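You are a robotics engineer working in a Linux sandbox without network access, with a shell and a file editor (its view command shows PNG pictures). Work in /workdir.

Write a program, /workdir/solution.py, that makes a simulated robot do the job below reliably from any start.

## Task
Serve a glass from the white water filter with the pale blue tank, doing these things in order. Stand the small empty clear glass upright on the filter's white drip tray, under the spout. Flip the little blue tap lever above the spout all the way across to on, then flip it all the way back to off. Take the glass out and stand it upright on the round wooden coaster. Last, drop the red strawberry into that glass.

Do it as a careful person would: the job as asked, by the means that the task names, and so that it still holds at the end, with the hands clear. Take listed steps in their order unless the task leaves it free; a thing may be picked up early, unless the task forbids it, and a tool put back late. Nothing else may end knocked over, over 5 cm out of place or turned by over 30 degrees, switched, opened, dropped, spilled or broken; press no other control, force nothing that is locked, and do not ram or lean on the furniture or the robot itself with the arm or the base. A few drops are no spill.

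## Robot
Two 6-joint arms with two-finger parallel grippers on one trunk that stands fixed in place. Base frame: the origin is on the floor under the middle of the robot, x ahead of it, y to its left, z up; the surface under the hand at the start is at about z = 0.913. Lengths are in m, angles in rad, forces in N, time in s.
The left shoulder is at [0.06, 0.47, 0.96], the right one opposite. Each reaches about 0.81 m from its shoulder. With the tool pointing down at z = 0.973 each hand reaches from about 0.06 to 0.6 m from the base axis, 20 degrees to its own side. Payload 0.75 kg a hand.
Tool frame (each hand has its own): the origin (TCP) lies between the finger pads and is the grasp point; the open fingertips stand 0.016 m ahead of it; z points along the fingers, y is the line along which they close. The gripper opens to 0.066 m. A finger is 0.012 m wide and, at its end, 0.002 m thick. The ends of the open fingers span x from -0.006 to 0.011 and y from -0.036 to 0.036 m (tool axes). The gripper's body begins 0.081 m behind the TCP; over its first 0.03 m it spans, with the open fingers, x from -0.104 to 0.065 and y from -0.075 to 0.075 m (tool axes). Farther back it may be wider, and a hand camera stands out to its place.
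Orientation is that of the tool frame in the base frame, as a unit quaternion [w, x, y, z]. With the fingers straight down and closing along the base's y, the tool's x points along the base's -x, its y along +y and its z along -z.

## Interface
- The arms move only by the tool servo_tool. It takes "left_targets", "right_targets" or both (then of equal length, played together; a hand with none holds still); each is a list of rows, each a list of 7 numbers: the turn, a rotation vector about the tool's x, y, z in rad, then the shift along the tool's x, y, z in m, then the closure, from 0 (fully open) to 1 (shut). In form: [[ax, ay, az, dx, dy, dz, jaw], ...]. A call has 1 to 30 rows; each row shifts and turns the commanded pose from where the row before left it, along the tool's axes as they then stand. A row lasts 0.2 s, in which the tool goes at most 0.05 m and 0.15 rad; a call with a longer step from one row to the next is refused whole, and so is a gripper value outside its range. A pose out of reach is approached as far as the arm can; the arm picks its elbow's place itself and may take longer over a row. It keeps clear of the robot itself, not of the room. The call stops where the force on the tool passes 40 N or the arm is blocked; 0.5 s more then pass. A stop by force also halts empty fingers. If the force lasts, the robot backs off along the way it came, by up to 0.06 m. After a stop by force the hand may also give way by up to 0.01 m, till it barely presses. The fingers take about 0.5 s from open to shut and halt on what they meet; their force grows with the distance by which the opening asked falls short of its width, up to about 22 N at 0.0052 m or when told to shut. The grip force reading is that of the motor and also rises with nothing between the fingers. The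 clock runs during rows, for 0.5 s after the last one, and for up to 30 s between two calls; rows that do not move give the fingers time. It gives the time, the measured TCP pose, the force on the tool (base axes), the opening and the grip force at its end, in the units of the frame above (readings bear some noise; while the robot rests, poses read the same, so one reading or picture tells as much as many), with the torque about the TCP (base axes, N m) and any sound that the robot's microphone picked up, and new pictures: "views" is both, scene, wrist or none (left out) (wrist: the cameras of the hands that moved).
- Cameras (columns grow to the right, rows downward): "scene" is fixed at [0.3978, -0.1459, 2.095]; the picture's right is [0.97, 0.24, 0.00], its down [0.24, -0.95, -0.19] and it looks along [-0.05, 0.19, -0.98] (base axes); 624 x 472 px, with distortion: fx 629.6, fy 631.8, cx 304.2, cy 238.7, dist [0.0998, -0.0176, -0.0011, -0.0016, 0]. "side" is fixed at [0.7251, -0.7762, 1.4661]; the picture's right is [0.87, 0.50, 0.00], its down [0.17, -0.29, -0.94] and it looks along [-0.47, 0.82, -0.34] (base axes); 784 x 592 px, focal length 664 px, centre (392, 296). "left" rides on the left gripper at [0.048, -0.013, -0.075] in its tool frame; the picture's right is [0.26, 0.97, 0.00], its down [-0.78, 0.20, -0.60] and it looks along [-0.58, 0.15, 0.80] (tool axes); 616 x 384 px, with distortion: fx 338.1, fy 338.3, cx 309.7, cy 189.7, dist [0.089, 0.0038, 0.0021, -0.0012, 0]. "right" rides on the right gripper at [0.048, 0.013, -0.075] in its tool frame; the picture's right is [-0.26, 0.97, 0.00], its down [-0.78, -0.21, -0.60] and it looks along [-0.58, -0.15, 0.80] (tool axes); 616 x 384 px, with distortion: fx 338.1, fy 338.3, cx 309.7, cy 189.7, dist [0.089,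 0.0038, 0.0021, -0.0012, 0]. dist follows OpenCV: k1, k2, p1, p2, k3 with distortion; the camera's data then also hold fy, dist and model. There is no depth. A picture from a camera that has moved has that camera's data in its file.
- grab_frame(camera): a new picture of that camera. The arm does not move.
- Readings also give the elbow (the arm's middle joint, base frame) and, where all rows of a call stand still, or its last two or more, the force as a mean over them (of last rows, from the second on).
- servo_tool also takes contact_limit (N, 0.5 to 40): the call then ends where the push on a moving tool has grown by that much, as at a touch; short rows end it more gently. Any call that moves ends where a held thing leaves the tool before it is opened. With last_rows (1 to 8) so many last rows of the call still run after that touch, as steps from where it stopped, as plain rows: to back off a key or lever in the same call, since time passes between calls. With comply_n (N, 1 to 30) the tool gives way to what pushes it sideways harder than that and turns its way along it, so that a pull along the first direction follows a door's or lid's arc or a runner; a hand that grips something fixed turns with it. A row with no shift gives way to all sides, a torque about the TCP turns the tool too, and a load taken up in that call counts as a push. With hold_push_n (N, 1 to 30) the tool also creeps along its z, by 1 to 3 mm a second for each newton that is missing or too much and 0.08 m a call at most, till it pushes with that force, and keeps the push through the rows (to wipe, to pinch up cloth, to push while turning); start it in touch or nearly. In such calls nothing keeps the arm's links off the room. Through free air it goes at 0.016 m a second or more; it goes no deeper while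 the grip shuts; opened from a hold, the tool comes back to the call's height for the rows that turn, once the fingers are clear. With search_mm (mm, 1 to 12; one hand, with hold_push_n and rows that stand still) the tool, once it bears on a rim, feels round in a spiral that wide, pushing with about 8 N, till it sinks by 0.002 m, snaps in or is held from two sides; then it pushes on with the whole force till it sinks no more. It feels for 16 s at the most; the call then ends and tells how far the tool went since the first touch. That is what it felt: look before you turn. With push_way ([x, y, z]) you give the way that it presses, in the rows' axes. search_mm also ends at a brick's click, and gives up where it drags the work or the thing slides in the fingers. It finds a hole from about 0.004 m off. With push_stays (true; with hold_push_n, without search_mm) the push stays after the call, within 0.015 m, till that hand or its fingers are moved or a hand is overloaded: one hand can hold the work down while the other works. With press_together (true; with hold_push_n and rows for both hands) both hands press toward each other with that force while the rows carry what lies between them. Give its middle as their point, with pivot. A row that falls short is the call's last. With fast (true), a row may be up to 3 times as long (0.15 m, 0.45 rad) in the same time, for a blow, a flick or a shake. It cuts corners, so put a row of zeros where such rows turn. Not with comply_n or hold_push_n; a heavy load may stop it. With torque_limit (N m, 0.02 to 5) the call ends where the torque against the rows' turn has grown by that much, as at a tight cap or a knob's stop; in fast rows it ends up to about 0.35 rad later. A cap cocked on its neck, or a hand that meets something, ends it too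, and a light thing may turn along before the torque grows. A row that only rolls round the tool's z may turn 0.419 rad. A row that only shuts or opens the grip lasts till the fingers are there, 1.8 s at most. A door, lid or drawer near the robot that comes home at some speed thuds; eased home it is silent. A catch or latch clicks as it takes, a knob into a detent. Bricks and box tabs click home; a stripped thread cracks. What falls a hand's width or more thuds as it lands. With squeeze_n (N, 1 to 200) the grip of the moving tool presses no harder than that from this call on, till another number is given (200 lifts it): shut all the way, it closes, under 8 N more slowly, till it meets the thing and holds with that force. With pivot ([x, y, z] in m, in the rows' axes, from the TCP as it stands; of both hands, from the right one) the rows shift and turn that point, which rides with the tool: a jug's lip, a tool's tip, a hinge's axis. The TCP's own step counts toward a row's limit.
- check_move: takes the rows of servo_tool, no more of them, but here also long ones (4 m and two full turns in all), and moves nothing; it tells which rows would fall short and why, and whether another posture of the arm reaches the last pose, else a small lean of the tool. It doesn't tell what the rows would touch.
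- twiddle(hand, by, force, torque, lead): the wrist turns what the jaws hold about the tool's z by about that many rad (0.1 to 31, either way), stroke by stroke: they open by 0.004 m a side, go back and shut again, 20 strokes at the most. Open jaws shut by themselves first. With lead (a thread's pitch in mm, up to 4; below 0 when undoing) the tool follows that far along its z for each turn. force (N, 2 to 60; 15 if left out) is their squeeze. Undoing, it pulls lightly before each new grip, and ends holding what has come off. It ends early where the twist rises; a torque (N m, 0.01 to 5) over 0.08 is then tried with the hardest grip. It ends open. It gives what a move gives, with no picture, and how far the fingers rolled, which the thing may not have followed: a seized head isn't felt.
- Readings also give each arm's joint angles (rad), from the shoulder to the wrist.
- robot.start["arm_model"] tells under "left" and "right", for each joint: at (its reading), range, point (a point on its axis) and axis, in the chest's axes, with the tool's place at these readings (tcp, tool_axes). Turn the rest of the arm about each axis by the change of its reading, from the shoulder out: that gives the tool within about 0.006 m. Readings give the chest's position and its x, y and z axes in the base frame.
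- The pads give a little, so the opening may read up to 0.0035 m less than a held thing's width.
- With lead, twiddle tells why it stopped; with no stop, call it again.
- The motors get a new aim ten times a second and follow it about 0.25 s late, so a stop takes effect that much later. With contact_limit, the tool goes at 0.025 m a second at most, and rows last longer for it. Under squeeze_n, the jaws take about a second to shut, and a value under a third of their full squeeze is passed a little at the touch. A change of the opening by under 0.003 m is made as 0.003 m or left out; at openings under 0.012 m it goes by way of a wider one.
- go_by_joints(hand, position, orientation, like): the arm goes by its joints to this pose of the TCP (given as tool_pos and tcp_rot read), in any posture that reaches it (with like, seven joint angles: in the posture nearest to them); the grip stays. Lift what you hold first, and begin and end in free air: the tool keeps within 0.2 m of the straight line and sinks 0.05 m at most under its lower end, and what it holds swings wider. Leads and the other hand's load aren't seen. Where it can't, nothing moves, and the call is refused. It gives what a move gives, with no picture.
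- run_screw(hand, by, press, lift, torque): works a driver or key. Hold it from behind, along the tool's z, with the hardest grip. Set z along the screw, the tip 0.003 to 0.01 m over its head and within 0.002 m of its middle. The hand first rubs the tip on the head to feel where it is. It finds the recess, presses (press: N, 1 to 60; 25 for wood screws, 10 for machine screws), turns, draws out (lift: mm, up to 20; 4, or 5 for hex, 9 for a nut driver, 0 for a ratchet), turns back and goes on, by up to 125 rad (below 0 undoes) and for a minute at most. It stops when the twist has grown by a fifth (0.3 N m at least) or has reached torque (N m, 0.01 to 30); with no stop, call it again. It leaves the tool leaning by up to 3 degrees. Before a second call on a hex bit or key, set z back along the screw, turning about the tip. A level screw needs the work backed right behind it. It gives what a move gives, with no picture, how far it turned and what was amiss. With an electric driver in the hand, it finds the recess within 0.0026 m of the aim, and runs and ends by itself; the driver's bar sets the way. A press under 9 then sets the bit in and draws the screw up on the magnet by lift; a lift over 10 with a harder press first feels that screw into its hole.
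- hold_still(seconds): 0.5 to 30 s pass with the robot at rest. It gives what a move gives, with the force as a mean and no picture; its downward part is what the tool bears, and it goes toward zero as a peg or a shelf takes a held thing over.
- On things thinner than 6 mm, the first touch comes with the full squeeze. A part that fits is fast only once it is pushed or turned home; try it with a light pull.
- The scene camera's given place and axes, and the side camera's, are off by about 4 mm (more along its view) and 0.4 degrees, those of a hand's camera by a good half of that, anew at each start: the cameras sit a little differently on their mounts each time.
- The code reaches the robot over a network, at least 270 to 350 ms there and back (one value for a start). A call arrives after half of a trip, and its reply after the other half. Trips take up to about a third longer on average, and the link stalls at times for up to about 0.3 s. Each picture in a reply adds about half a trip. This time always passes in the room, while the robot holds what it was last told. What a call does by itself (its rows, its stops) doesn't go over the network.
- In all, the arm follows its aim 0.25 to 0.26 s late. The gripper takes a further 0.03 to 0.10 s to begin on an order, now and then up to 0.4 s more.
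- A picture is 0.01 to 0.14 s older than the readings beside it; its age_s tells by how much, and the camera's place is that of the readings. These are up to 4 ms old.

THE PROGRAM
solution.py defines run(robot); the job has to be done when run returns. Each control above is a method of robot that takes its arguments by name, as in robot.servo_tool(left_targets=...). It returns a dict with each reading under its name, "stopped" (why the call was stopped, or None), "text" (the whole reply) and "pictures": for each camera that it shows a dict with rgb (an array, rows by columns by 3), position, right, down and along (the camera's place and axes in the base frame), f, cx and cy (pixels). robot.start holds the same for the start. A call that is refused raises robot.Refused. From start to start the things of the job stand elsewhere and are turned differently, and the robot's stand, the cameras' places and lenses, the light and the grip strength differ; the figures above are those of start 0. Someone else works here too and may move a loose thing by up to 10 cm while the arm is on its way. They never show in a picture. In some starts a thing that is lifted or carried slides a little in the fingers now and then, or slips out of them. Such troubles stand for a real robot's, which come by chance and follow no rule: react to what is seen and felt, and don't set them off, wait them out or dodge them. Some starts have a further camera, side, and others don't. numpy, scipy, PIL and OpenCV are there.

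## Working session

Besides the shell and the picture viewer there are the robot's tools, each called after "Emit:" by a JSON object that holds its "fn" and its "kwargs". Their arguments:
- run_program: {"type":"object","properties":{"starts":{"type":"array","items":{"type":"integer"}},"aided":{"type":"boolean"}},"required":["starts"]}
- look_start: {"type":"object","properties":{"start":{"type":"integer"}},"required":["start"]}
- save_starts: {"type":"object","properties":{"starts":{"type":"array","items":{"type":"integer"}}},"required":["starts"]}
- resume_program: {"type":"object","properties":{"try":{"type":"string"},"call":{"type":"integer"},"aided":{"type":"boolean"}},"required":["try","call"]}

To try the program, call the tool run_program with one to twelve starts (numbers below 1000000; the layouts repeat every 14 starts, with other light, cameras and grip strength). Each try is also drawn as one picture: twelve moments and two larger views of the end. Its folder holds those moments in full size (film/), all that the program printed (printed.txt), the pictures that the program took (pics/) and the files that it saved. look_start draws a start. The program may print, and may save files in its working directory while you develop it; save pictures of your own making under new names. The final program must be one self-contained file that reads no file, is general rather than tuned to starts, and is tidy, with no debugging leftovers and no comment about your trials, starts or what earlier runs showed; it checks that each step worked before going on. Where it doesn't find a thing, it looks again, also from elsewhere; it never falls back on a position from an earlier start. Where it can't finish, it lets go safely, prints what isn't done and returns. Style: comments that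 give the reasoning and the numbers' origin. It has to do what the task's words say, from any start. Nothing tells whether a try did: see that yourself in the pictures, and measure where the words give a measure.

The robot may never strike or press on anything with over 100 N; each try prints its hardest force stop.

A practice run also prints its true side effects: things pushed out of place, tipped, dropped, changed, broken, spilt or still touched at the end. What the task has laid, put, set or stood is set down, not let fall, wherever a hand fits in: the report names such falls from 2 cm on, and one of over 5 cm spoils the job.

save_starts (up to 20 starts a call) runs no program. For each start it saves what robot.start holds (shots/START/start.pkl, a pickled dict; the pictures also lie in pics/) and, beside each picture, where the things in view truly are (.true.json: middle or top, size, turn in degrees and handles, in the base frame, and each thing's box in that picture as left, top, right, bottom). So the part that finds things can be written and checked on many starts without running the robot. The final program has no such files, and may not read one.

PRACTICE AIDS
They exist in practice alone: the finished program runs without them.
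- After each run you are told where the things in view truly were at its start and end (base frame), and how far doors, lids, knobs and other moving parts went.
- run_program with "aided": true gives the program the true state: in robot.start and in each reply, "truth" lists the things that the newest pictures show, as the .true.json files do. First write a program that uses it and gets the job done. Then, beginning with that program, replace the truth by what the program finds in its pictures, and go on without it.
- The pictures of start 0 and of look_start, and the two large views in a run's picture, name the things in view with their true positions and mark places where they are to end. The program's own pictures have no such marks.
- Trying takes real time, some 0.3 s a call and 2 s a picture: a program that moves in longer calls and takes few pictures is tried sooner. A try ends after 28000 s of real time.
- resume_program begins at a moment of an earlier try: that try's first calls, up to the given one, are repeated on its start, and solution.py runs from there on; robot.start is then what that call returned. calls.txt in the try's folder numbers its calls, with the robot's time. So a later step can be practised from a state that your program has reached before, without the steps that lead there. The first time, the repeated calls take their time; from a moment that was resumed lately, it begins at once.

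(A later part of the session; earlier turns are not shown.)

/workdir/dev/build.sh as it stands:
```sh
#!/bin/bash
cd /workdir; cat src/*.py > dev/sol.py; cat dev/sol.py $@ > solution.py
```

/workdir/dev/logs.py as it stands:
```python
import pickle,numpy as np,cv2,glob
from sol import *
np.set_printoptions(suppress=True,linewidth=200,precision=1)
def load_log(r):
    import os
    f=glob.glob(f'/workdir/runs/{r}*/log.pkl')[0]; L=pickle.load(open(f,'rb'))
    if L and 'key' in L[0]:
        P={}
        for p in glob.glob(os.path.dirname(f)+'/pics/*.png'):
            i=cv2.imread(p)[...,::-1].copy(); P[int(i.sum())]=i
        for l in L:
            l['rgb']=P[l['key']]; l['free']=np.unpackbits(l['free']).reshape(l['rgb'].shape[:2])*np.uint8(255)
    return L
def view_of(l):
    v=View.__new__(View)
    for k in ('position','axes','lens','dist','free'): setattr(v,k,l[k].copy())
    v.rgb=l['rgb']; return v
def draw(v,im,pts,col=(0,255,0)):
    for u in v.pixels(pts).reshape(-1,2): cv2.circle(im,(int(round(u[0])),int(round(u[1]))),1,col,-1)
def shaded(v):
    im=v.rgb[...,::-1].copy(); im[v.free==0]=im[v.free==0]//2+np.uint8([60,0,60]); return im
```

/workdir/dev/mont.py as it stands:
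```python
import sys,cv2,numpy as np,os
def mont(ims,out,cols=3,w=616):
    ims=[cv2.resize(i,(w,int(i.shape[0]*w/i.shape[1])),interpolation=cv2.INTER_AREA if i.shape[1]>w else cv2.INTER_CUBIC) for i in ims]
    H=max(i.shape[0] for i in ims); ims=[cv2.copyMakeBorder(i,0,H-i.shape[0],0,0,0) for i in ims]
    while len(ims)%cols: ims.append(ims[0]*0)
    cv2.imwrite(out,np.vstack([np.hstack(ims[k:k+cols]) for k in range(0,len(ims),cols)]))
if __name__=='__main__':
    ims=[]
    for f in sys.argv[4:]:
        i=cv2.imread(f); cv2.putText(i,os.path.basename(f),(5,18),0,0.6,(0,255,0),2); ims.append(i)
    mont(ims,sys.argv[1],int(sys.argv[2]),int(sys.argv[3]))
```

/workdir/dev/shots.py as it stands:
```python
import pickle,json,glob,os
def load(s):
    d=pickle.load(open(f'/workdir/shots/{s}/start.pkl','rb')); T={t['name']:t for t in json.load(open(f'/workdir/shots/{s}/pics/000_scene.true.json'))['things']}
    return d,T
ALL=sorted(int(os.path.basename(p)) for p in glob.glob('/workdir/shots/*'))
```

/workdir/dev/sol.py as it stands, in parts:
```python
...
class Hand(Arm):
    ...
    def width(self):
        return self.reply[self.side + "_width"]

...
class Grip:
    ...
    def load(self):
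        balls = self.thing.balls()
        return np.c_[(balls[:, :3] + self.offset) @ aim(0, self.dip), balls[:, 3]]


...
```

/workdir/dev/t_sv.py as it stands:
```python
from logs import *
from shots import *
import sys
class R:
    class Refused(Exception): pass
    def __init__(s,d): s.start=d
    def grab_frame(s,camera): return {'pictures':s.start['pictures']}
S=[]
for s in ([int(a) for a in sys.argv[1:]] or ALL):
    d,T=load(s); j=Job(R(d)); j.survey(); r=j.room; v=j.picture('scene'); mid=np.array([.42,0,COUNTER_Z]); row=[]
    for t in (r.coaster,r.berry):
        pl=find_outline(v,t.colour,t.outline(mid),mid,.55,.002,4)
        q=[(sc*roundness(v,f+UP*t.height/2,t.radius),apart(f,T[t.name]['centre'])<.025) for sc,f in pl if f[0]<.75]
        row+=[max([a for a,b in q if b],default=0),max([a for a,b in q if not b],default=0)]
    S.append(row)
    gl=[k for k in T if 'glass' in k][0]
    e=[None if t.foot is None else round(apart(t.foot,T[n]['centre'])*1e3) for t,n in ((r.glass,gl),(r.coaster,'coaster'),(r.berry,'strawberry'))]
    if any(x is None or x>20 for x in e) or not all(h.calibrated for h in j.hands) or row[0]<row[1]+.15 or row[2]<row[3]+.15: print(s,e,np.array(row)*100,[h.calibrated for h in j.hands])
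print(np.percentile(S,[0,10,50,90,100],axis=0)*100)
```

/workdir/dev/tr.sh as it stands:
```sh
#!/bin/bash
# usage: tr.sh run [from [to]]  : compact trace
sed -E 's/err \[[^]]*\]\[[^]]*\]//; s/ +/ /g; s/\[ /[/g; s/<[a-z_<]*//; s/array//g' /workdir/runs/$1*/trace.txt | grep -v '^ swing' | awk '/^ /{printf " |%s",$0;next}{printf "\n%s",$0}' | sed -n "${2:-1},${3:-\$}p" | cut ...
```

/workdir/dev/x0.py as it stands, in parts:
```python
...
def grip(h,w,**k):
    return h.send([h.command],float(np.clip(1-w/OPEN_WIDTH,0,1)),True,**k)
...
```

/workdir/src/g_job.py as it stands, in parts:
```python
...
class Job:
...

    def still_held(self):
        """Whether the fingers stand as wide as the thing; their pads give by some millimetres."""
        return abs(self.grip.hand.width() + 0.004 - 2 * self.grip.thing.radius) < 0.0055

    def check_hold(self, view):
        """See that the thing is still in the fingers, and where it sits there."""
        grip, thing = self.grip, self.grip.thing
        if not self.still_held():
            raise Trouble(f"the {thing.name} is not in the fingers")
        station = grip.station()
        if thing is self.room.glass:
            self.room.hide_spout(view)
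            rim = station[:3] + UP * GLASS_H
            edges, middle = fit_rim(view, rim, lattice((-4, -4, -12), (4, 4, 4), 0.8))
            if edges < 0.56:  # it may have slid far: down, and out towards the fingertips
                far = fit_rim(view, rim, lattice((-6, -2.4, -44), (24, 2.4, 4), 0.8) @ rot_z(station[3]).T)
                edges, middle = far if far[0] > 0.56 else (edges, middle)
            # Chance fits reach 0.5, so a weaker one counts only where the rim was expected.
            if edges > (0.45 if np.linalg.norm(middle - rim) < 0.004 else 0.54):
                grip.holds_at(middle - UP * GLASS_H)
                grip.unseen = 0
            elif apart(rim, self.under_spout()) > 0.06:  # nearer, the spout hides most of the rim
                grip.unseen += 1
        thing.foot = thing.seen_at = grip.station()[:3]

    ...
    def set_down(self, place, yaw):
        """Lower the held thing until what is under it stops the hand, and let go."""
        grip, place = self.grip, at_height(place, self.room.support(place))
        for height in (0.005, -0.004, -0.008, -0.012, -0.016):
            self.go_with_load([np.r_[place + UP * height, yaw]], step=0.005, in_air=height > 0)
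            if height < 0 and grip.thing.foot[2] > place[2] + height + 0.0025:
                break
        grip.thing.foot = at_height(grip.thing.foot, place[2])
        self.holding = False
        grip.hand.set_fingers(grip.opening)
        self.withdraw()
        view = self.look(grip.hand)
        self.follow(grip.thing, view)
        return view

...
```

```bash
cd /workdir; ls runs/027_start35 runs/027_start35/film | head -40; python3 - <<'E'
import pickle,glob
for r in sorted(glob.glob('runs/027_*')):
    L=pickle.load(open(r+'/log.pkl','rb'))
    t=[x for x in L if x['truth']]
    for x in t[::-1]:
        g=[k for k in x['truth'] if 'glass' in k['name']]
        if g: print(r,{k:v for k,v in g[0].items() if k not in('box','boxes')}); break
E
```

```text
runs/027_start35:
calls.txt
film
film.png
log.pkl
pics
printed.txt
solution.py
trace.txt

runs/027_start35/film:
00_0s.png
01_14s.png
02_32s.png
03_59s.png
04_77s.png
05_97s.png
06_116s.png
07_146s.png
08_171s.png
09_205s.png
10_242s.png
11_298s.png
runs/027_start31 {'name': 'juice glass', 'centre': [0.557, -0.162, 0.962], 'size': [0.058, 0.058, 0.085], 'yaw': 162.0, 'tilt': 0, 'foot_top_z': [0.919, 1.004]}
runs/027_start33 {'name': 'juice glass', 'centre': [0.388, -0.195, 0.962], 'size': [0.058, 0.058, 0.085], 'yaw': 164.0, 'tilt': 0, 'foot_top_z': [0.919, 1.004]}
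runs/027_start34 {'name': 'juice glass', 'centre': [0.349, -0.299, 0.962], 'size': [0.058, 0.058, 0.085], 'yaw': 93.0, 'tilt': 0, 'foot_top_z': [0.919, 1.004]}
runs/027_start35 {'name': 'juice glass', 'centre': [0.385, -0.113, 0.962], 'size': [0.058, 0.058, 0.085], 'yaw': -3.0, 'tilt': 0, 'foot_top_z': [0.919, 1.004]}
runs/027_start36 {'name': 'juice glass', 'centre': [0.325, -0.169, 0.962], 'size': [0.058, 0.058, 0.085], 'yaw': 104.0, 'tilt': 0, 'foot_top_z': [0.919, 1.004]}
runs/027_start37 {'name': 'juice glass', 'centre': [0.351, -0.097, 0.962], 'size': [0.058, 0.058, 0.085], 'yaw': -79.0, 'tilt': 0, 'foot_top_z': [0.919, 1.004]}
runs/027_start38 {'name': 'juice glass', 'centre': [0.312, -0.151, 0.962], 'size': [0.058, 0.058, 0.085], 'yaw': -70.0, 'tilt': 0, 'foot_top_z': [0.919, 1.004]}
runs/027_start39 {'name': 'juice glass', 'centre': [0.471, -0.231, 0.962], 'size': [0.058, 0.058, 0.085], 'yaw': 26.0, 'tilt': 0, 'foot_top_z': [0.919, 1.004]}
runs/027_start40 {'name': 'juice glass', 'centre': [0.372, -0.244, 0.962], 'size': [0.058, 0.058, 0.085], 'yaw': -26.0, 'tilt': 0, 'foot_top_z': [0.919, 1.004]}
runs/027_start41 {'name': 'juice glass', 'centre': [0.31, -0.289, 0.962], 'size': [0.058, 0.058, 0.085], 'yaw': -159.0, 'tilt': 0, 'foot_top_z': [0.919, 1.004]}
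runs/027_start59 {'name': 'juice glass', 'centre': [0.558, -0.165, 0.962], 'size': [0.058, 0.058, 0.085], 'yaw': 170.0, 'tilt': 0, 'foot_top_z': [0.919, 1.004]}
runs/027_start67 {'name': 'juice glass', 'centre': [0.47, -0.233, 0.962], 'size': [0.058, 0.058, 0.085], 'yaw': 26.0, 'tilt': 0, 'foot_top_z': [0.919, 1.004]}
```

```bash
cd /workdir; python3 - <<'E'
import re
p='src/g_job.py'; s=open(p).read()
old=s[s.index("    def still_held(self):"):s.index("    def check_hold(self, view):")]
new='''    def still_held(self):
        """Whether the fingers stand as wide as the thing, less the 4 mm that their pads give."""
        thing = self.grip.thing
        slack = 0.0055 if thing is self.room.glass else 0.011  # the fruit is oblong and tapers
        return abs(self.grip.hand.width() + 0.004 - 2 * thing.radius) < slack

'''
s=s.replace(old,new)
old='''        for height in (0.005, -0.004, -0.008, -0.012, -0.016):
            self.go_with_load'''
new='''        # The fruit is not pressed down: that would dent it or push it out of the light grip.
        for height in (0.005, -0.004, -0.008, -0.012, -0.016) if grip.thing is self.room.glass else (0.005, 0):
            self.go_with_load'''
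assert old in s
s=s.replace(old,new)
open(p,'w').write(s)
E
dev/build.sh dev/trace.py; awk 'length>110{print FILENAME": "FNR": "length}' src/*.py; cd dev; timeout 560 python3 t_sv.py 2>&1 | tail -15
```

```text
src/g_job.py: 381: 111
104 [21, 21, 22] [71.1 28.2 66.  14.9] [True, True]
[[50.5  0.  42.1  0. ]
 [65.1 13.5 51.2  0. ]
 [70.8 26.5 64.9 10.9]
 [77.9 31.2 75.2 19.6]
 [83.2 38.3 78.7 30.1]]
```

```bash
cd /workdir/dev; cat t_sv.py; cat t_gg.py; ls
```

```text
from logs import *
from shots import *
import sys
class R:
    class Refused(Exception): pass
    def __init__(s,d): s.start=d
    def grab_frame(s,camera): return {'pictures':s.start['pictures']}
S=[]
for s in ([int(a) for a in sys.argv[1:]] or ALL):
    d,T=load(s); j=Job(R(d)); j.survey(); r=j.room; v=j.picture('scene'); mid=np.array([.42,0,COUNTER_Z]); row=[]
    for t in (r.coaster,r.berry):
        pl=find_outline(v,t.colour,t.outline(mid),mid,.55,.002,4)
        q=[(sc*roundness(v,f+UP*t.height/2,t.radius),apart(f,T[t.name]['centre'])<.025) for sc,f in pl if f[0]<.75]
        row+=[max([a for a,b in q if b],default=0),max([a for a,b in q if not b],default=0)]
    S.append(row)
    gl=[k for k in T if 'glass' in k][0]
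    e=[None if t.foot is None else round(apart(t.foot,T[n]['centre'])*1e3) for t,n in ((r.glass,gl),(r.coaster,'coaster'),(r.berry,'strawberry'))]
    if any(x is None or x>20 for x in e) or not all(h.calibrated for h in j.hands) or row[0]<row[1]+.15 or row[2]<row[3]+.15: print(s,e,np.array(row)*100,[h.calibrated for h in j.hands])
print(np.percentile(S,[0,10,50,90,100],axis=0)*100)
# candidates for the glass in the overhead picture: features
from logs import *
from shots import *
import sys
class R:
    class Refused(Exception): pass
    def __init__(s,d): s.start=d
    def grab_frame(s,camera): return {'pictures':s.start['pictures']}
rows=[]
for s in ALL[int(sys.argv[1])::2]:
    d,T=load(s); j=Job(R(d)); room=j.room; room.glass.not_at=[np.zeros(3)]; j.survey(); view=j.picture('scene')
    for o in room.outlines(): view.hide(o,2)
    e=[round(apart(t.foot,T[t.name]['centre'])*1e3) if t.foot is not None else 999 for t in (room.coaster,room.berry)]+[round(apart(room.filter.origin,T['water filter stand'].get('top',T['water filter stand'].get('centre')))*1e3)]
    if max(e)>15 or not all(h.calibrated for h in j.hands): print(s,e,[h.calibrated for h in j.hands])
    grid=work_grid(.0015); points=np.dstack([grid.x,grid.y,np.zeros_like(grid.x)])
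    bare=((grid.x<0.72)&(room.tray_gap(points)>0.02)&(room.counter.grid.value(room.counter.clutter_gap,points)>0.02)&(room.counter.grid.value(room.counter.edge_gap,points)>0.025))
    grey=np.log(grid.plan(view,COUNTER_Z+0.008)[0].min(2)+10); base=grid.disc_mean(grey,0,.018)-grid.disc_mean(grey,.026,.042)
    rs=ring_scores(view,grid,COUNTER_Z+GLASS_H)
    for sc,f in grid.peaks((rs+.1*ramp(base,0,.15))*bare,COUNTER_Z,5,.06):
        rows.append((s,apart(f,T['juice glass']['centre'])<.02,f[0],f[1],grid.value(rs,f),grid.value(base,f),fit_rim(view,f+UP*GLASS_H,0)[0],room.counter.grid.value(room.counter.clutter_gap,f)))
pickle.dump(rows,open(f'gg{sys.argv[1]}.pkl','wb'))
E0.npy
build.sh
dev_list.py
dev_side.py
e1.py
e2.py
e3.py
e4.py
e5.py
e6.py
e7.py
fing.npz
fing.py
fing2.py
fing3.py
fit.py
fit2.py
g1.py
geo.py
gg0.pkl
gg1.pkl
gl
gl_set.py
glq0.pkl
glq1.pkl
glr0.pkl
glr1.pkl
hy.pkl
hy2.pkl
lev_stats.sh
lib0.py
logs.py
mont.py
near_015_start7.pkl
near_015_start8.pkl
ov0.pkl
ov1.pkl
reg.py
see.py
shots.py
sol.py
t_ag.py
t_cal.py
t_cl.py
t_clear.py
t_co.py
t_co2.py
t_ex.py
t_f.py
t_far.py
t_g.py
t_gg.py
t_gl.py
t_gl2.py
t_gl3.py
t_gl4.py
t_gl5.py
t_gl6.py
t_gl7.py
t_gl8.py
t_h.py
t_jo.py
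t_lev.py
t_lg.py
t_lg2.py
t_lg3.py
t_lv.py
t_near.py
t_out.py
t_ov.py
t_ov2.py
t_plan.py
t_reach.py
t_reg.py
t_rim.py
t_scene.py
t_scene2.py
t_scene3.py
t_sv.py
t_ts.py
t_w.py
t_w2.py
t_w3.py
t_wb.py
t_wd.py
tr.sh
trace.py
vis0.py
x0.py
x1.py
x_tray.py
```

```bash
cd /workdir; python3 - <<'E'
p='src/g_job.py'; s=open(p).read()
old='''        for height in (0.005, -0.004, -0.008, -0.012, -0.016) if grip.thing is self.room.glass else (0.005, 0):
'''
new='''        depths = (0.004, 0.008, 0.012, 0.016) if grip.thing is self.room.glass else (0,)
        for height in (0.005, *np.negative(depths)):
'''
assert old in s
s=s.replace(old,new)
open(p,'w').write(s)
E
dev/build.sh dev/trace.py; python3 -c "import ast;ast.parse(open('/workdir/solution.py').read())"
```

```text
(no output)
```

Emit:
{"fn": "run_program", "kwargs": {"starts": [120,121,122,123,124,125,126,127,128,129,130,131], "aided": true}}

```text
start 120: the program ran to its end; ended at 74 s after 47 calls; force stops 0; side effects: none; picture: runs/028_start120/film.png
truly, at the start (base frame, m): juice glass middle [0.449, -0.009, 0.956], turned 134.0 degrees; water filter stand top [0.5, 0.15, 0.929], turned -90.0 degrees; water filter tap middle [0.524, 0.15, 1.094], turned to -0.0 degrees (shut 0.0, open 38.0); coaster middle [0.327, -0.17, 0.916], turned 110.0 degrees; strawberry middle [0.323, -0.05, 0.93], turned 75.0 degrees; lemon half middle [0.4, -0.6, 0.931], turned -90.0 degrees; orange half middle [0.4, -0.7, 0.931], turned -90.0 degrees; batter jug middle [0.59, 0.444, 0.973], turned -120.0 degrees; grounds cup middle [0.62, -0.45, 0.938], turned -90.0 degrees; teaspoon middle [0.608, -0.57, 0.918], turned -82.0 degrees; water pitcher middle [0.614, -0.287, 0.998], turned -110.0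 degrees; orange half middle [0.4, -0.8, 0.931], turned -90.0 degrees
truly, at the end (base frame, m): juice glass middle [0.501, 0.149, 0.972], turned 164.0 degrees; water filter tap middle [0.524, 0.15, 1.094], turned to -0.0 degrees (shut 0.0, open 38.0); coaster middle [0.327, -0.17, 0.916], turned 110.0 degrees; strawberry middle [0.323, -0.05, 0.93], turned 75.0 degrees; lemon half middle [0.4, -0.6, 0.931], turned -90.0 degrees; orange half middle [0.4, -0.7, 0.931], turned -90.0 degrees; batter jug middle [0.59, 0.444, 0.973], turned -120.0 degrees; grounds cup middle [0.62, -0.45, 0.938], turned -90.0 degrees; teaspoon middle [0.608, -0.57, 0.918], turned -82.0 degrees; water pitcher middle [0.614, -0.287, 0.998], turned -110.0 degrees; orange half middle [0.4, -0.8, 0.931], turned -90.0 degrees
truly, parts that move: water filter tap turns from 0 (shut) to 38 (open) degrees: -0 at the start, -0 to -0 on the way, -0 at the end; waffle iron switch turns from 0 (shut) to 38 (open) degrees: 0 at the start, 0 to 0 on the way, 0 at the end; waffle iron lid turns from 0 (shut) to 100 (open) degrees: -0 at the start, -0 to -0 on the way, -0 at the end
Trying to flip the lever on and off: the lever is not to be seen.
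Trying to flip the lever on and off: the lever is not to be seen.
Trying to flip the lever on and off: the lever is not to be seen.
Trying to flip the lever on and off: the lever is not to be seen.
Trying to flip the lever on and off: the lever is not to be seen.
Trying to flip the lever on and off: the lever is not to be seen.
Trying to flip the lever on and off: the lever is not to be seen.
Trying to flip the lever on and off: the lever is not to be seen.
Not done: flip the lever on and off; stand the glass on the coaster; drop the strawberry into the glass.

start 121: the program ran to its end; ended at 264 s after 131 calls; force stops 0; side effects: none; picture: runs/028_start121/film.png
truly, at the start (base frame, m): juice glass middle [0.577, -0.1, 0.956], turned -78.0 degrees; water filter stand top [0.5, 0.15, 0.929], turned -90.0 degrees; water filter tap middle [0.524, 0.15, 1.094], turned to -0.0 degrees (shut 0.0, open 38.0); coaster middle [0.352, -0.098, 0.916], turned -176.0 degrees; strawberry middle [0.321, 0.045, 0.93], turned -172.0 degrees; lemon half middle [0.4, -0.6, 0.931], turned -90.0 degrees; orange half middle [0.4, -0.7, 0.931], turned -90.0 degrees; batter jug middle [0.59, 0.444, 0.973], turned -120.0 degrees; grounds cup middle [0.62, -0.45, 0.938], turned -90.0 degrees; teaspoon middle [0.608, -0.57, 0.918], turned -82.0 degrees; water pitcher middle [0.614, -0.287, 0.998], turned -110.0 degrees; orange half middle [0.4, -0.8, 0.931], turned -90.0 degrees
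truly, at the end (base frame, m): juice glass middle [0.351, -0.098, 0.962], turned -80.0 degrees; water filter stand top [0.499, 0.151, 0.929], turned -90.0 degrees; water filter tap middle [0.523, 0.15, 1.094], turned to 0.1 degrees (shut 0.0, open 38.0); coaster middle [0.352, -0.098, 0.916], turned -176.0 degrees; strawberry middle [0.357, -0.102, 0.945], turned -175.0 degrees; lemon half middle [0.4, -0.6, 0.931], turned -90.0 degrees; orange half middle [0.4, -0.7, 0.931], turned -90.0 degrees; batter jug middle [0.59, 0.444, 0.973], turned -120.0 degrees; grounds cup middle [0.62, -0.45, 0.938], turned -90.0 degrees; teaspoon middle [0.608, -0.57, 0.918], turned -82.0 degrees; water pitcher middle [0.614, -0.287, 0.998], turned -110.0 degrees; orange half middle [0.4, -0.8, 0.931], turned -90.0 degrees
truly, parts that move: water filter tap turns from 0 (shut) to 38 (open) degrees: -0 at the start, -0 to 37.8 on the way, 0.1 at the end; soda maker head slides from 0 (shut) to 83 (open) mm: 0 at the start, 0 to 0 on the way, 0 at the end; waffle iron switch turns from 0 (shut) to 38 (open) degrees: 0 at the start, 0 to 0 on the way, 0 at the end; waffle iron lid turns from 0 (shut) to 100 (open) degrees: -0 at the start, -0 to -0 on the way, -0 at the end
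Done.

start 122: the program ran to its end; ended at 201 s after 102 calls; force stops 0; side effects: none; picture: runs/028_start122/film.png
truly, at the start (base frame, m): juice glass middle [0.458, -0.045, 0.956], turned -61.0 degrees; water filter stand top [0.5, 0.1, 0.929], turned -90.0 degrees; water filter tap middle [0.524, 0.1, 1.094], turned to -0.0 degrees (shut 0.0, open 38.0); coaster middle [0.311, -0.151, 0.916], turned -133.0 degrees; strawberry middle [0.332, -0.041, 0.93], turned 137.0 degrees; lemon half middle [0.4, -0.65, 0.931], turned -90.0 degrees; batter jug middle [0.59, 0.394, 0.973], turned -120.0 degrees; orange half middle [0.4, -0.75, 0.931], turned -90.0 degrees; water pitcher middle [0.614, -0.337, 0.998], turned -110.0 degrees; grounds cup middle [0.62, -0.5, 0.938], turned -90.0 degrees; teaspoon middle [0.608, -0.62, 0.918], turned -82.0 degrees
truly, at the end (base frame, m): juice glass middle [0.31, -0.152, 0.962], turned -71.0 degrees; water filter stand top [0.499, 0.097, 0.929], turned -89.0 degrees; water filter tap middle [0.523, 0.097, 1.094], turned to 0.1 degrees (shut 0.0, open 38.0); coaster middle [0.311, -0.151, 0.916], turned -133.0 degrees; strawberry middle [0.304, -0.156, 0.945], turned 121.0 degrees; lemon half middle [0.4, -0.65, 0.931], turned -90.0 degrees; batter jug middle [0.59, 0.394, 0.973], turned -120.0 degrees; orange half middle [0.4, -0.75, 0.931], turned -90.0 degrees; water pitcher middle [0.614, -0.337, 0.998], turned -110.0 degrees; grounds cup middle [0.62, -0.5, 0.938], turned -90.0 degrees; teaspoon middle [0.608, -0.62, 0.918], turned -82.0 degrees
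truly, parts that move: water filter tap turns from 0 (shut) to 38 (open) degrees: -0 at the start, -0 to 37.9 on the way, 0.1 at the end; waffle iron switch turns from 0 (shut) to 38 (open) degrees: 0 at the start, 0 to 0 on the way, 0 at the end; waffle iron lid turns from 0 (shut) to 100 (open) degrees: -0 at the start, -0 to -0 on the way, -0 at the end; citrus press lever turns from -75 (shut) to 0 (open) degrees: -75 at the start, -75 to -75 on the way, -75 at the end
Done.

start 123: the program ran to its end; ended at 225 s after 112 calls; force stops 0; side effects: none; picture: runs/028_start123/film.png
truly, at the start (base frame, m): juice glass middle [0.454, -0.113, 0.956], turned -3.0 degrees; water filter stand top [0.55, 0.1, 0.929], turned -90.0 degrees; water filter tap middle [0.574, 0.1, 1.094], turned to -0.0 degrees (shut 0.0, open 38.0); coaster middle [0.47, -0.23, 0.916], turned 164.0 degrees; strawberry middle [0.353, -0.134, 0.93], turned -42.0 degrees; lemon half middle [0.45, -0.65, 0.931], turned -90.0 degrees; orange half middle [0.45, -0.75, 0.931], turned -90.0 degrees; batter jug middle [0.64, 0.394, 0.973], turned -120.0 degrees; water pitcher middle [0.664, -0.337, 0.998], turned -110.0 degrees; grounds cup middle [0.67, -0.5, 0.938], turned -90.0 degrees
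truly, at the end (base frame, m): juice glass middle [0.47, -0.23, 0.962], turned 15.0 degrees; water filter stand top [0.55, 0.099, 0.929], turned -90.0 degrees; water filter tap middle [0.574, 0.099, 1.094], turned to -0.0 degrees (shut 0.0, open 38.0); coaster middle [0.47, -0.23, 0.916], turned 164.0 degrees; strawberry middle [0.469, -0.231, 0.945], turned -42.0 degrees; lemon half middle [0.45, -0.65, 0.931], turned -90.0 degrees; orange half middle [0.45, -0.75, 0.931], turned -90.0 degrees; batter jug middle [0.64, 0.394, 0.973], turned -120.0 degrees; water pitcher middle [0.664, -0.337, 0.998], turned -110.0 degrees; grounds cup middle [0.67, -0.5, 0.938], turned -90.0 degrees
truly, parts that move: water filter tap turns from 0 (shut) to 38 (open) degrees: -0 at the start, -0 to 38 on the way, -0 at the end; waffle iron switch turns from 0 (shut) to 38 (open) degrees: 0 at the start, 0 to 0 on the way, 0 at the end; waffle iron lid turns from 0 (shut) to 100 (open) degrees: -0 at the start, -0 to -0 on the way, -0 at the end; citrus press lever turns from -75 (shut) to 0 (open) degrees: -75 at the start, -75 to -74.9 on the way, -74.9 at the end
Done.

start 124: the program ran to its end; ended at 281 s after 141 calls; force stops 0; side effects: none; picture: runs/028_start124/film.png
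truly, at the start (base frame, m): juice glass middle [0.595, -0.131, 0.956], turned -27.0 degrees; water filter stand top [0.55, 0.15, 0.929], turned -90.0 degrees; water filter tap middle [0.574, 0.15, 1.094], turned to -0.0 degrees (shut 0.0, open 38.0); coaster middle [0.374, -0.244, 0.916], turned -145.0 degrees; strawberry middle [0.414, -0.122, 0.93], turned -68.0 degrees; lemon half middle [0.45, -0.6, 0.931], turned -90.0 degrees; orange half middle [0.45, -0.7, 0.931], turned -90.0 degrees; batter jug middle [0.64, 0.444, 0.973], turned -120.0 degrees; grounds cup middle [0.67, -0.45, 0.938], turned -90.0 degrees; orange half middle [0.45, -0.8, 0.931], turned -90.0 degrees; teaspoon middle [0.658, -0.57, 0.918], turned -82.0 degrees; water pitcher middle [0.664, -0.287, 0.998], turned -110.0 degrees
truly, at the end (base frame, m): juice glass middle [0.377, -0.245, 0.962], turned -18.0 degrees; water filter stand top [0.548, 0.15, 0.929], turned -90.0 degrees; water filter tap middle [0.572, 0.15, 1.094], turned to 0.1 degrees (shut 0.0, open 38.0); coaster middle [0.374, -0.244, 0.916], turned -145.0 degrees; strawberry middle [0.377, -0.243, 0.945], turned -70.0 degrees; lemon half middle [0.45, -0.6, 0.931], turned -90.0 degrees; orange half middle [0.45, -0.7, 0.931], turned -90.0 degrees; batter jug middle [0.64, 0.444, 0.973], turned -120.0 degrees; grounds cup middle [0.67, -0.45, 0.938], turned -90.0 degrees; orange half middle [0.45, -0.8, 0.931], turned -90.0 degrees; teaspoon middle [0.658, -0.57, 0.918], turned -82.0 degrees; water pitcher middle [0.664, -0.287, 0.998], turned -110.0 degrees
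truly, parts that move: water filter tap turns from 0 (shut) to 38 (open) degrees: -0 at the start, -0 to 38 on the way, 0.1 at the end; soda maker head slides from 0 (shut) to 83 (open) mm: 0 at the start, 0 to 0 on the way, 0 at the end; waffle iron switch turns from 0 (shut) to 38 (open) degrees: 0 at the start, 0 to 0 on the way, 0 at the end; waffle iron lid turns from 0 (shut) to 100 (open) degrees: -0 at the start, -0 to -0 on the way, -0 at the end; citrus press lever turns from -75 (shut) to 0 (open) degrees: -75 at the start, -75 to -75 on the way, -75 at the end
Done.

start 125: the program ran to its end; ended at 207 s after 102 calls; force stops 0; side effects: none; picture: runs/028_start125/film.png
truly, at the start (base frame, m): juice glass middle [0.337, -0.141, 0.956], turned -144.0 degrees; water filter stand top [0.5, 0.05, 0.929], turned -90.0 degrees; water filter tap middle [0.524, 0.05, 1.094], turned to -0.0 degrees (shut 0.0, open 38.0); coaster middle [0.311, -0.294, 0.916], turned -164.0 degrees; strawberry middle [0.326, -0.065, 0.93], turned -169.0 degrees; lemon half middle [0.4, -0.7, 0.931], turned -90.0 degrees; batter jug middle [0.59, 0.344, 0.973], turned -120.0 degrees; water pitcher middle [0.614, -0.387, 0.998], turned -110.0 degrees; grounds cup middle [0.62, -0.55, 0.938], turned -90.0 degrees; orange half middle [0.4, -0.8, 0.931], turned -90.0 degrees; teaspoon middle [0.608, -0.67, 0.918], turned -82.0 degrees
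truly, at the end (base frame, m): juice glass middle [0.314, -0.296, 0.962], turned -85.0 degrees; water filter stand top [0.497, 0.052, 0.929], turned -90.0 degrees; water filter tap middle [0.521, 0.052, 1.094], turned to 0.2 degrees (shut 0.0, open 38.0); coaster middle [0.311, -0.294, 0.916], turned -164.0 degrees; strawberry middle [0.312, -0.296, 0.945], turned -169.0 degrees; lemon half middle [0.4, -0.7, 0.931], turned -90.0 degrees; batter jug middle [0.59, 0.344, 0.973], turned -120.0 degrees; water pitcher middle [0.614, -0.387, 0.998], turned -110.0 degrees; grounds cup middle [0.62, -0.55, 0.938], turned -90.0 degrees; orange half middle [0.4, -0.8, 0.931], turned -90.0 degrees; teaspoon middle [0.608, -0.67, 0.918], turned -82.0 degrees
truly, parts that move: water filter tap turns from 0 (shut) to 38 (open) degrees: -0 at the start, -0 to 38 on the way, 0.2 at the end; waffle iron switch turns from 0 (shut) to 38 (open) degrees: 0 at the start, 0 to 0 on the way, 0 at the end; waffle iron lid turns from 0 (shut) to 100 (open) degrees: -0 at the start, -0 to -0 on the way, -0 at the end; citrus press lever turns from -75 (shut) to 0 (open) degrees: -75 at the start, -75 to -75 on the way, -75 at the end; soda maker head slides from 0 (shut) to 83 (open) mm: 0 at the start, 0 to 0 on the way, 0 at the end; soda maker button slides from 0 (shut) to 4 (open) mm: -0 at the start, -0 to -0 on the way, -0 at the end
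Done.

start 126: the program ran to its end; ended at 203 s after 105 calls; force stops 0; side effects: none; picture: runs/028_start126/film.png
truly, at the start (base frame, m): juice glass middle [0.467, 0.016, 0.956], turned -62.0 degrees; water filter stand top [0.5, 0.2, 0.929], turned -90.0 degrees; water filter tap middle [0.524, 0.2, 1.094], turned to -0.0 degrees (shut 0.0, open 38.0); coaster middle [0.311, -0.142, 0.916], turned -33.0 degrees; strawberry middle [0.302, 0.034, 0.93], turned -139.0 degrees; lemon half middle [0.4, -0.55, 0.931], turned -90.0 degrees; orange half middle [0.4, -0.65, 0.931], turned -90.0 degrees; batter jug middle [0.59, 0.494, 0.973], turned -120.0 degrees; orange half middle [0.4, -0.75, 0.931], turned -90.0 degrees; grounds cup middle [0.62, -0.4, 0.938], turned -90.0 degrees; teaspoon middle [0.608, -0.52, 0.918], turned -82.0 degrees; filter tank middle [0.633, 0.2, 1.158], turned -90.0 degrees; water pitcher middle [0.614, -0.237, 0.998], turned -110.0 degrees; mug middle [0.579, -0.743, 0.961], turned -130.0 degrees; coffee bean jar middle [0.67, -0.61, 0.973], turned -90.0 degrees
truly, at the end (base frame, m): juice glass middle [0.31, -0.144, 0.962], turned -62.0 degrees; water filter stand top [0.499, 0.2, 0.929], turned -90.0 degrees; water filter tap middle [0.523, 0.2, 1.094], turned to -0.0 degrees (shut 0.0, open 38.0); coaster middle [0.311, -0.142, 0.916], turned -33.0 degrees; strawberry middle [0.313, -0.14, 0.945], turned -123.0 degrees; lemon half middle [0.4, -0.55, 0.931], turned -90.0 degrees; orange half middle [0.4, -0.65, 0.931], turned -90.0 degrees; batter jug middle [0.59, 0.494, 0.973], turned -120.0 degrees; orange half middle [0.4, -0.75, 0.931], turned -90.0 degrees; grounds cup middle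 [0.62, -0.4, 0.938], turned -90.0 degrees; teaspoon middle [0.608, -0.52, 0.918], turned -82.0 degrees; filter tank middle [0.632, 0.2, 1.158], turned -90.0 degrees; water pitcher middle [0.614, -0.237, 0.998], turned -110.0 degrees; mug middle [0.579, -0.743, 0.961], turned -130.0 degrees; coffee bean jar middle [0.67, -0.61, 0.973], turned -90.0 degrees; water filter middle [0.569, 0.2, 0.998], turned -90.0 degrees
truly, parts that move: water filter tap turns from 0 (shut) to 38 (open) degrees: -0 at the start, -0 to 37.8 on the way, -0 at the end; waffle iron switch turns from 0 (shut) to 38 (open) degrees: 0 at the start, 0 to 0 on the way, 0 at the end; waffle iron lid turns from 0 (shut) to 100 (open) degrees: -0 at the start, -0 to -0 on the way, -0 at the end
Done.

start 127: the program ran to its end; ended at 201 s after 106 calls; force stops 0; side effects: none; picture: runs/028_start127/film.png
truly, at the start (base frame, m): juice glass middle [0.529, 0.116, 0.956], turned -54.0 degrees; water filter stand top [0.5, 0.3, 0.929], turned -90.0 degrees; water filter tap middle [0.524, 0.3, 1.094], turned to -0.0 degrees (shut 0.0, open 38.0); coaster middle [0.415, -0.057, 0.916], turned -24.0 degrees; strawberry middle [0.326, 0.101, 0.93], turned -105.0 degrees; lemon half middle [0.4, -0.45, 0.931], turned -90.0 degrees; orange half middle [0.4, -0.55, 0.931], turned -90.0 degrees; orange half middle [0.4, -0.65, 0.931], turned -90.0 degrees; filter tank middle [0.633, 0.3, 1.158], turned -90.0 degrees; batter jug middle [0.59, 0.594, 0.973], turned -120.0 degrees; mug middle [0.579, -0.643, 0.961], turned -130.0 degrees; teaspoon middle [0.608, -0.42, 0.918], turned -82.0 degrees; water filter middle [0.57, 0.3, 0.998], turned -90.0 degrees;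 coffee bean jar middle [0.67, -0.51, 0.973], turned -90.0 degrees; grounds cup middle [0.62, -0.3, 0.938], turned -90.0 degrees; waffle iron switch middle [0.684, 0.489, 0.935], turned to 0.0 degrees (shut 0.0, open 38.0)
truly, at the end (base frame, m): juice glass middle [0.416, -0.055, 0.962], turned -84.0 degrees; water filter stand top [0.5, 0.3, 0.929], turned -90.0 degrees; water filter tap middle [0.524, 0.3, 1.094], turned to 0.1 degrees (shut 0.0, open 38.0); coaster middle [0.415, -0.057, 0.916], turned -24.0 degrees; strawberry middle [0.417, -0.062, 0.945], turned -117.0 degrees; lemon half middle [0.4, -0.45, 0.931], turned -90.0 degrees; orange half middle [0.4, -0.55, 0.931], turned -90.0 degrees; orange half middle [0.4, -0.65, 0.931], turned -90.0 degrees; filter tank middle [0.633, 0.3, 1.158], turned -90.0 degrees; batter jug middle [0.59, 0.594, 0.973], turned -120.0 degrees; mug middle [0.579, -0.643, 0.961], turned -130.0 degrees; water filter middle [0.57, 0.3, 0.998], turned -90.0 degrees; teaspoon middle [0.608, -0.42, 0.918], turned -82.0 degrees; coffee bean jar middle [0.67, -0.51, 0.973], turned -90.0 degrees; grounds cup middle [0.62, -0.3, 0.938], turned -90.0 degrees
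truly, parts that move: water filter tap turns from 0 (shut) to 38 (open) degrees: -0 at the start, -0 to 37.9 on the way, 0.1 at the end; waffle iron switch turns from 0 (shut) to 38 (open) degrees: 0 at the start, 0 to 0 on the way, 0 at the end; waffle iron lid turns from 0 (shut) to 100 (open) degrees: -0 at the start, -0 to -0 on the way, -0 at the end
Done.

start 128: the program ran to its end; ended at 243 s after 120 calls; force stops 0; side effects: none; picture: runs/028_start128/film.png
truly, at the start (base frame, m): juice glass middle [0.502, -0.153, 0.956], turned 76.0 degrees; water filter stand top [0.5, 0.1, 0.929], turned -90.0 degrees; water filter tap middle [0.524, 0.1, 1.094], turned to -0.0 degrees (shut 0.0, open 38.0); coaster middle [0.396, -0.343, 0.916], turned -67.0 degrees; strawberry middle [0.368, -0.121, 0.93], turned 172.0 degrees; lemon half middle [0.4, -0.65, 0.931], turned -90.0 degrees; batter jug middle [0.59, 0.394, 0.973], turned -120.0 degrees; orange half middle [0.4, -0.75, 0.931], turned -90.0 degrees; water pitcher middle [0.614, -0.337, 0.998], turned -110.0 degrees; grounds cup middle [0.62, -0.5, 0.938], turned -90.0 degrees; teaspoon middle [0.608, -0.62, 0.918], turned -82.0 degrees
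truly, at the end (base frame, m): juice glass middle [0.397, -0.34, 0.962], turned 48.0 degrees; water filter stand top [0.499, 0.098, 0.929], turned -89.0 degrees; water filter tap middle [0.523, 0.098, 1.094], turned to 0.1 degrees (shut 0.0, open 38.0); coaster middle [0.396, -0.343, 0.916], turned -67.0 degrees; strawberry middle [0.392, -0.346, 0.945], turned 166.0 degrees; lemon half middle [0.4, -0.65, 0.931], turned -90.0 degrees; batter jug middle [0.59, 0.394, 0.973], turned -120.0 degrees; orange half middle [0.4, -0.75, 0.931], turned -90.0 degrees; water pitcher middle [0.614, -0.337, 0.998], turned -110.0 degrees; grounds cup middle [0.62, -0.5, 0.938], turned -90.0 degrees; teaspoon middle [0.608, -0.62, 0.918], turned -82.0 degrees
truly, parts that move: water filter tap turns from 0 (shut) to 38 (open) degrees: -0 at the start, -0 to 37.9 on the way, 0.1 at the end; soda maker head slides from 0 (shut) to 83 (open) mm: 0 at the start, 0 to 0 on the way, 0 at the end; soda maker button slides from 0 (shut) to 4 (open) mm: -0 at the start, -0 to -0 on the way, -0 at the end; waffle iron switch turns from 0 (shut) to 38 (open) degrees: 0 at the start, 0 to 0 on the way, 0 at the end; waffle iron lid turns from 0 (shut) to 100 (open) degrees: -0 at the start, -0 to -0 on the way, -0 at the end; citrus press lever turns from -75 (shut) to 0 (open) degrees: -75 at the start, -75 to -75 on the way, -75 at the end
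Done.

start 129: the program ran to its end; ended at 206 s after 106 calls; force stops 0; side effects: none; picture: runs/028_start129/film.png
truly, at the start (base frame, m): juice glass middle [0.415, -0.088, 0.956], turned -178.0 degrees; water filter stand top [0.5, 0.1, 0.929], turned -90.0 degrees; water filter tap middle [0.524, 0.1, 1.094], turned to -0.0 degrees (shut 0.0, open 38.0); coaster middle [0.557, -0.163, 0.916], turned -122.0 degrees; strawberry middle [0.314, -0.121, 0.93], turned -164.0 degrees; lemon half middle [0.4, -0.65, 0.931], turned -90.0 degrees; batter jug middle [0.59, 0.394, 0.973], turned -120.0 degrees; orange half middle [0.4, -0.75, 0.931], turned -90.0 degrees; water pitcher middle [0.614, -0.337, 0.998], turned -110.0 degrees; grounds cup middle [0.62, -0.5, 0.938], turned -90.0 degrees; teaspoon middle [0.608, -0.62, 0.918], turned -82.0 degrees
truly, at the end (base frame, m): juice glass middle [0.56, -0.163, 0.962], turned 178.0 degrees; water filter stand top [0.499, 0.101, 0.929], turned -90.0 degrees; water filter tap middle [0.523, 0.1, 1.094], turned to -0.0 degrees (shut 0.0, open 38.0); coaster middle [0.557, -0.163, 0.916], turned -122.0 degrees; strawberry middle [0.556, -0.163, 0.945], turned -164.0 degrees; lemon half middle [0.4, -0.65, 0.931], turned -90.0 degrees; batter jug middle [0.59, 0.394, 0.973], turned -120.0 degrees; orange half middle [0.4, -0.75, 0.931], turned -90.0 degrees; water pitcher middle [0.614, -0.337, 0.998], turned -110.0 degrees; grounds cup middle [0.62, -0.5, 0.938], turned -90.0 degrees; teaspoon middle [0.608, -0.62, 0.918], turned -82.0 degrees
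truly, parts that move: water filter tap turns from 0 (shut) to 38 (open) degrees: -0 at the start, -0 to 37.9 on the way, -0 at the end; waffle iron switch turns from 0 (shut) to 38 (open) degrees: 0 at the start, 0 to 0 on the way, 0 at the end; waffle iron lid turns from 0 (shut) to 100 (open) degrees: -0 at the start, -0 to -0 on the way, -0 at the end; citrus press lever turns from -75 (shut) to 0 (open) degrees: -75 at the start, -75 to -75 on the way, -75 at the end; soda maker head slides from 0 (shut) to 83 (open) mm: 0 at the start, 0 to 0 on the way, 0 at the end
Trying to stand the glass on the tray: the glass has moved.
Done.

start 130: the program ran to its end; ended at 198 s after 100 calls; force stops 0; side effects: none; picture: runs/028_start130/film.png
truly, at the start (base frame, m): juice glass middle [0.546, -0.117, 0.956], turned -53.0 degrees; water filter stand top [0.5, 0.1, 0.929], turned -90.0 degrees; water filter tap middle [0.524, 0.1, 1.094], turned to -0.0 degrees (shut 0.0, open 38.0); coaster middle [0.306, -0.222, 0.916], turned 159.0 degrees; strawberry middle [0.313, -0.126, 0.93], turned -143.0 degrees; lemon half middle [0.4, -0.65, 0.931], turned -90.0 degrees; batter jug middle [0.59, 0.394, 0.973], turned -120.0 degrees; orange half middle [0.4, -0.75, 0.931], turned -90.0 degrees; water pitcher middle [0.614, -0.337, 0.998], turned -110.0 degrees; grounds cup middle [0.62, -0.5, 0.938], turned -90.0 degrees; teaspoon middle [0.608, -0.62, 0.918], turned -82.0 degrees
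truly, at the end (base frame, m): juice glass middle [0.308, -0.223, 0.962], turned -21.0 degrees; water filter stand top [0.499, 0.097, 0.929], turned -89.0 degrees; water filter tap middle [0.523, 0.097, 1.094], turned to 0.1 degrees (shut 0.0, open 38.0); coaster middle [0.306, -0.222, 0.916], turned 158.0 degrees; strawberry middle [0.303, -0.228, 0.945], turned -143.0 degrees; lemon half middle [0.4, -0.65, 0.931], turned -90.0 degrees; batter jug middle [0.59, 0.394, 0.973], turned -120.0 degrees; orange half middle [0.4, -0.75, 0.931], turned -90.0 degrees; water pitcher middle [0.614, -0.337, 0.998], turned -110.0 degrees; grounds cup middle [0.62, -0.5, 0.938], turned -90.0 degrees; teaspoon middle [0.608, -0.62, 0.918], turned -82.0 degrees
truly, parts that move: water filter tap turns from 0 (shut) to 38 (open) degrees: -0 at the start, -0 to 37.9 on the way, 0.1 at the end; soda maker head slides from 0 (shut) to 83 (open) mm: 0 at the start, 0 to 0 on the way, 0 at the end; soda maker button slides from 0 (shut) to 4 (open) mm: -0 at the start, -0 to -0 on the way, -0 at the end; waffle iron switch turns from 0 (shut) to 38 (open) degrees: 0 at the start, 0 to 0 on the way, 0 at the end; waffle iron lid turns from 0 (shut) to 100 (open) degrees: -0 at the start, -0 to -0 on the way, -0 at the end; citrus press lever turns from -75 (shut) to 0 (open) degrees: -75 at the start, -75 to -75 on the way, -75 at the end
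Done.

start 131: the program ran to its end; ended at 233 s after 119 calls; force stops 0; side effects: none; picture: runs/028_start131/film.png
truly, at the start (base frame, m): juice glass middle [0.495, -0.065, 0.956], turned -174.0 degrees; water filter stand top [0.5, 0.2, 0.929], turned -90.0 degrees; water filter tap middle [0.524, 0.2, 1.094], turned to -0.0 degrees (shut 0.0, open 38.0); coaster middle [0.388, -0.194, 0.916], turned -56.0 degrees; strawberry middle [0.363, 0.002, 0.93], turned -127.0 degrees; lemon half middle [0.4, -0.55, 0.931], turned -90.0 degrees; orange half middle [0.4, -0.65, 0.931], turned -90.0 degrees; batter jug middle [0.59, 0.494, 0.973], turned -120.0 degrees; orange half middle [0.4, -0.75, 0.931], turned -90.0 degrees; grounds cup middle [0.62, -0.4, 0.938], turned -90.0 degrees; teaspoon middle [0.608, -0.52, 0.918], turned -82.0 degrees; filter tank middle [0.633, 0.2, 1.158], turned -90.0 degrees; water pitcher middle [0.614, -0.237, 0.998], turned -110.0 degrees; mug middle [0.579, -0.743, 0.961], turned -130.0 degrees; coffee bean jar middle [0.67, -0.61, 0.973], turned -90.0 degrees; water filter middle [0.57, 0.2, 0.998], turned -90.0 degrees
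truly, at the end (base frame, m): juice glass middle [0.387, -0.194, 0.962], turned 165.0 degrees; water filter stand top [0.498, 0.2, 0.929], turned -90.0 degrees; water filter tap middle [0.522, 0.2, 1.094], turned to -0.0 degrees (shut 0.0, open 38.0); coaster middle [0.388, -0.194, 0.916], turned -56.0 degrees; strawberry middle [0.392, -0.199, 0.945], turned -146.0 degrees; lemon half middle [0.4, -0.55, 0.931], turned -90.0 degrees; orange half middle [0.4, -0.65, 0.931], turned -90.0 degrees; batter jug middle [0.59, 0.494, 0.973], turned -120.0 degrees; orange half middle [0.4, -0.75, 0.931], turned -90.0 degrees; grounds cup middle [0.62, -0.4, 0.938], turned -90.0 degrees; teaspoon middle [0.608, -0.52, 0.918], turned -82.0 degrees; filter tank middle [0.632, 0.2, 1.158], turned -90.0 degrees; water pitcher middle [0.614, -0.237, 0.998], turned -110.0 degrees; mug middle [0.579, -0.743, 0.961], turned -130.0 degrees; coffee bean jar middle [0.67, -0.61, 0.973], turned -90.0 degrees; water filter middle [0.568, 0.2, 0.998], turned -90.0 degrees
truly, parts that move: water filter tap turns from 0 (shut) to 38 (open) degrees: -0 at the start, -0 to 37.7 on the way, -0 at the end; waffle iron switch turns from 0 (shut) to 38 (open) degrees: 0 at the start, 0 to 0 on the way, 0 at the end; soda maker head slides from 0 (shut) to 83 (open) mm: 0 at the start, 0 to 0 on the way, 0 at the end; waffle iron lid turns from 0 (shut) to 100 (open) degrees: -0 at the start, -0 to -0 on the way, -0 at the end
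Done.
```

```bash
cd /workdir; W=260 dev/tr.sh 028_start120 14 45; cat dev/see.py
```

```text
#9 go_with_load l t29 p [457 36 1003] miss [-1.9 -0.4 -3.8] 0.9 F22 w51.2/20  | hold 0.61 [4.3 -0.9 -62.9] foot [460.6 35.1 940. ] | tray False [502.8 155.3 0. ]
#10 go_with_load l t31 p [472 76 1004] miss [-0.2 -1. -2.8] 0.2 F21 w51.2/18  | hold 0.67 [3.4 0. -62.6] foot [475.8 75.1 941. ] | tray False [502.8 155.3 0. ]
#11 go_with_load l t34 p [486 116 1005] miss [-0.1 1.2 -0.8] 0.2 F20 w51.2/19  | hold 0.69 [3.7 -0.5 -62.9] foot [489.9 116.1 942.4] | tray False [502.8 155.3 0. ]
#12 go_with_load l t36 p [499 155 1005] miss [-0.6 -0.2 -1.3] 0.4 F20 w51.2/19  | hold 0.5 0.47 [4. -0. -64.1] foot [502.3 155.3 940.9] | tray True [501.8 156.3 0. ]
#13 go_with_load l t38 p [499 155 997] miss [1.1 -0.1 -1.2] 0.4 F5 w51.2/19  | hold 0.85 [3.3 0.1 -62.8] foot [502. 156.1 934.1]
#14 go_with_load l t40 p [499 155 991] miss [0.6 -1. 3.3] 0.6 F9 w51.2/19  | hold 0.89 [2.9 -0.1 -62.5] foot [502.6 155. 928.7]
#15 set_down l t44 p [422 142 1064] miss [0.9 -0.1 0.9] 0.8 F7 w66.0/0  | glass [0.1 -0.3] [(0.92, 0), (0.37, 125)]
#16 come_near l t54 p [495 238 1186] F17 w66.0/0 -0.0 | lever None [0.42, 0.35, 0.37] [501.8 156.3 0. ]
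TROUBLE the lever is not to be seen
#17 come_near l t56 p [508 237 1195] F21 w66.0/0 -0.0 | lever None [0.46, 0.35, 0.4] [501.8 156.3 0. ]
TROUBLE the lever is not to be seen
#18 come_near l t59 p [501 242 1170] F20 w66.0/0 -0.0 | lever None [0.45, 0.37, 0.34] [501.8 156.3 0. ]
TROUBLE the lever is not to be seen
#19 come_near l t61 p [514 246 1186] F20 w66.0/0 -0.0 | lever None [0.38, 0.32, 0.38] [501.8 156.3 0. ]
TROUBLE the lever is not to be seen
#20 come_near l t63 p [516 237 1178] F24 w66.0/0 -0.0 | lever None [0.36, 0.3, 0.35] [501.8 156.3 0. ]
TROUBLE the lever is not to be seen
#21 come_near l t65 p [501 242 1171] F20 w66.0/0 -0.0 | lever None [0.39, 0.31, 0.33] [501.8 156.3 0. ]
TROUBLE the lever is not to be seen
#22 come_near l t67 p [515 245 1186] F21 w66.0/0 -0.0 | lever None [0.42, 0.33, 0.41] [501.8 156.3 0. ]
TROUBLE the lever is not to be seen
#23 come_near l t69 p [515 237 1178] F22 w66.0/0 -0.0 | lever None [0.4, 0.33, 0.39] [501.8 156.3 0. ]
TROUBLE the lever is not to be seen
from logs import *
from mont import mont
import sys
L=load_log(sys.argv[1]); ims=[]
for k in sys.argv[2:]:
    l=L[int(k)]; v=view_of(l); im=v.rgb[...,::-1].copy()
    if l['glass'] is not None: draw(v,im,cylinder(l['glass']+UP*GLASS_H,GLASS_R,0))
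    if l['coaster'] is not None: draw(v,im,cylinder(l['coaster']+UP*.006,COASTER_R,0),(255,0,0))
    draw(v,im,cylinder(at_height(l['filter'][0],TRAY_Z),GRILLE_R,0),(0,0,255))
    cv2.putText(im,f"{k} {l['tag'][:30]}",(5,18),0,0.6,(0,255,0),2); ims.append(im)
n=len(ims); mont(ims,'/workdir/pics/a.png',min(n,3) if n<=9 else 4,616 if n<=2 else 500 if n<=9 else 420)
```

```bash
cd /workdir/dev; python3 see.py 028_start120 16 18; cat t_lv.py; cat logs.py
```

```text
from logs import *
from mont import mont
import sys
ims=[]
for r,n in [(a.split(':')[0],[int(x) for x in a.split(':')[1].split(',')]) for a in sys.argv[1:]]:
    L=[l for l in load_log(r) if 'lever' in l['tag'] and l['side']!='scene']
    for k in n:
        l=L[k]; v=view_of(l); f=Filter(*l['filter'][0][:2],l['filter'][1]); c=v.pixels(f.to_room(LEVER_PIVOT+(0.004,0,.012))); s=int(.035/v.pixel_size(f.to_room(LEVER_PIVOT)))
        im=cv2.getRectSubPix(v.rgb[...,::-1].copy(),(2*s,2*s),tuple(map(float,c))); im=cv2.resize(im,(300,300),interpolation=cv2.INTER_NEAREST)
        cv2.putText(im,f'{r[4:]} {k} {v.rgb[int(c[1]),int(c[0])]}',(3,14),0,.45,(0,160,0),1); ims.append(im)
mont(ims,'/workdir/pics/a.png',5,300)
import pickle,numpy as np,cv2,glob
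from sol import *
np.set_printoptions(suppress=True,linewidth=200,precision=1)
def load_log(r):
    import os
    f=glob.glob(f'/workdir/runs/{r}*/log.pkl')[0]; L=pickle.load(open(f,'rb'))
    if L and 'key' in L[0]:
        P={}
        for p in glob.glob(os.path.dirname(f)+'/pics/*.png'):
            i=cv2.imread(p)[...,::-1].copy(); P[int(i.sum())]=i
        for l in L:
            l['rgb']=P[l['key']]; l['free']=np.unpackbits(l['free']).reshape(l['rgb'].shape[:2])*np.uint8(255)
    return L
def view_of(l):
    v=View.__new__(View)
    for k in ('position','axes','lens','dist','free'): setattr(v,k,l[k].copy())
    v.rgb=l['rgb']; return v
def draw(v,im,pts,col=(0,255,0)):
    for u in v.pixels(pts).reshape(-1,2): cv2.circle(im,(int(round(u[0])),int(round(u[1]))),1,col,-1)
def shaded(v):
    im=v.rgb[...,::-1].copy(); im[v.free==0]=im[v.free==0]//2+np.uint8([60,0,60]); return im
```

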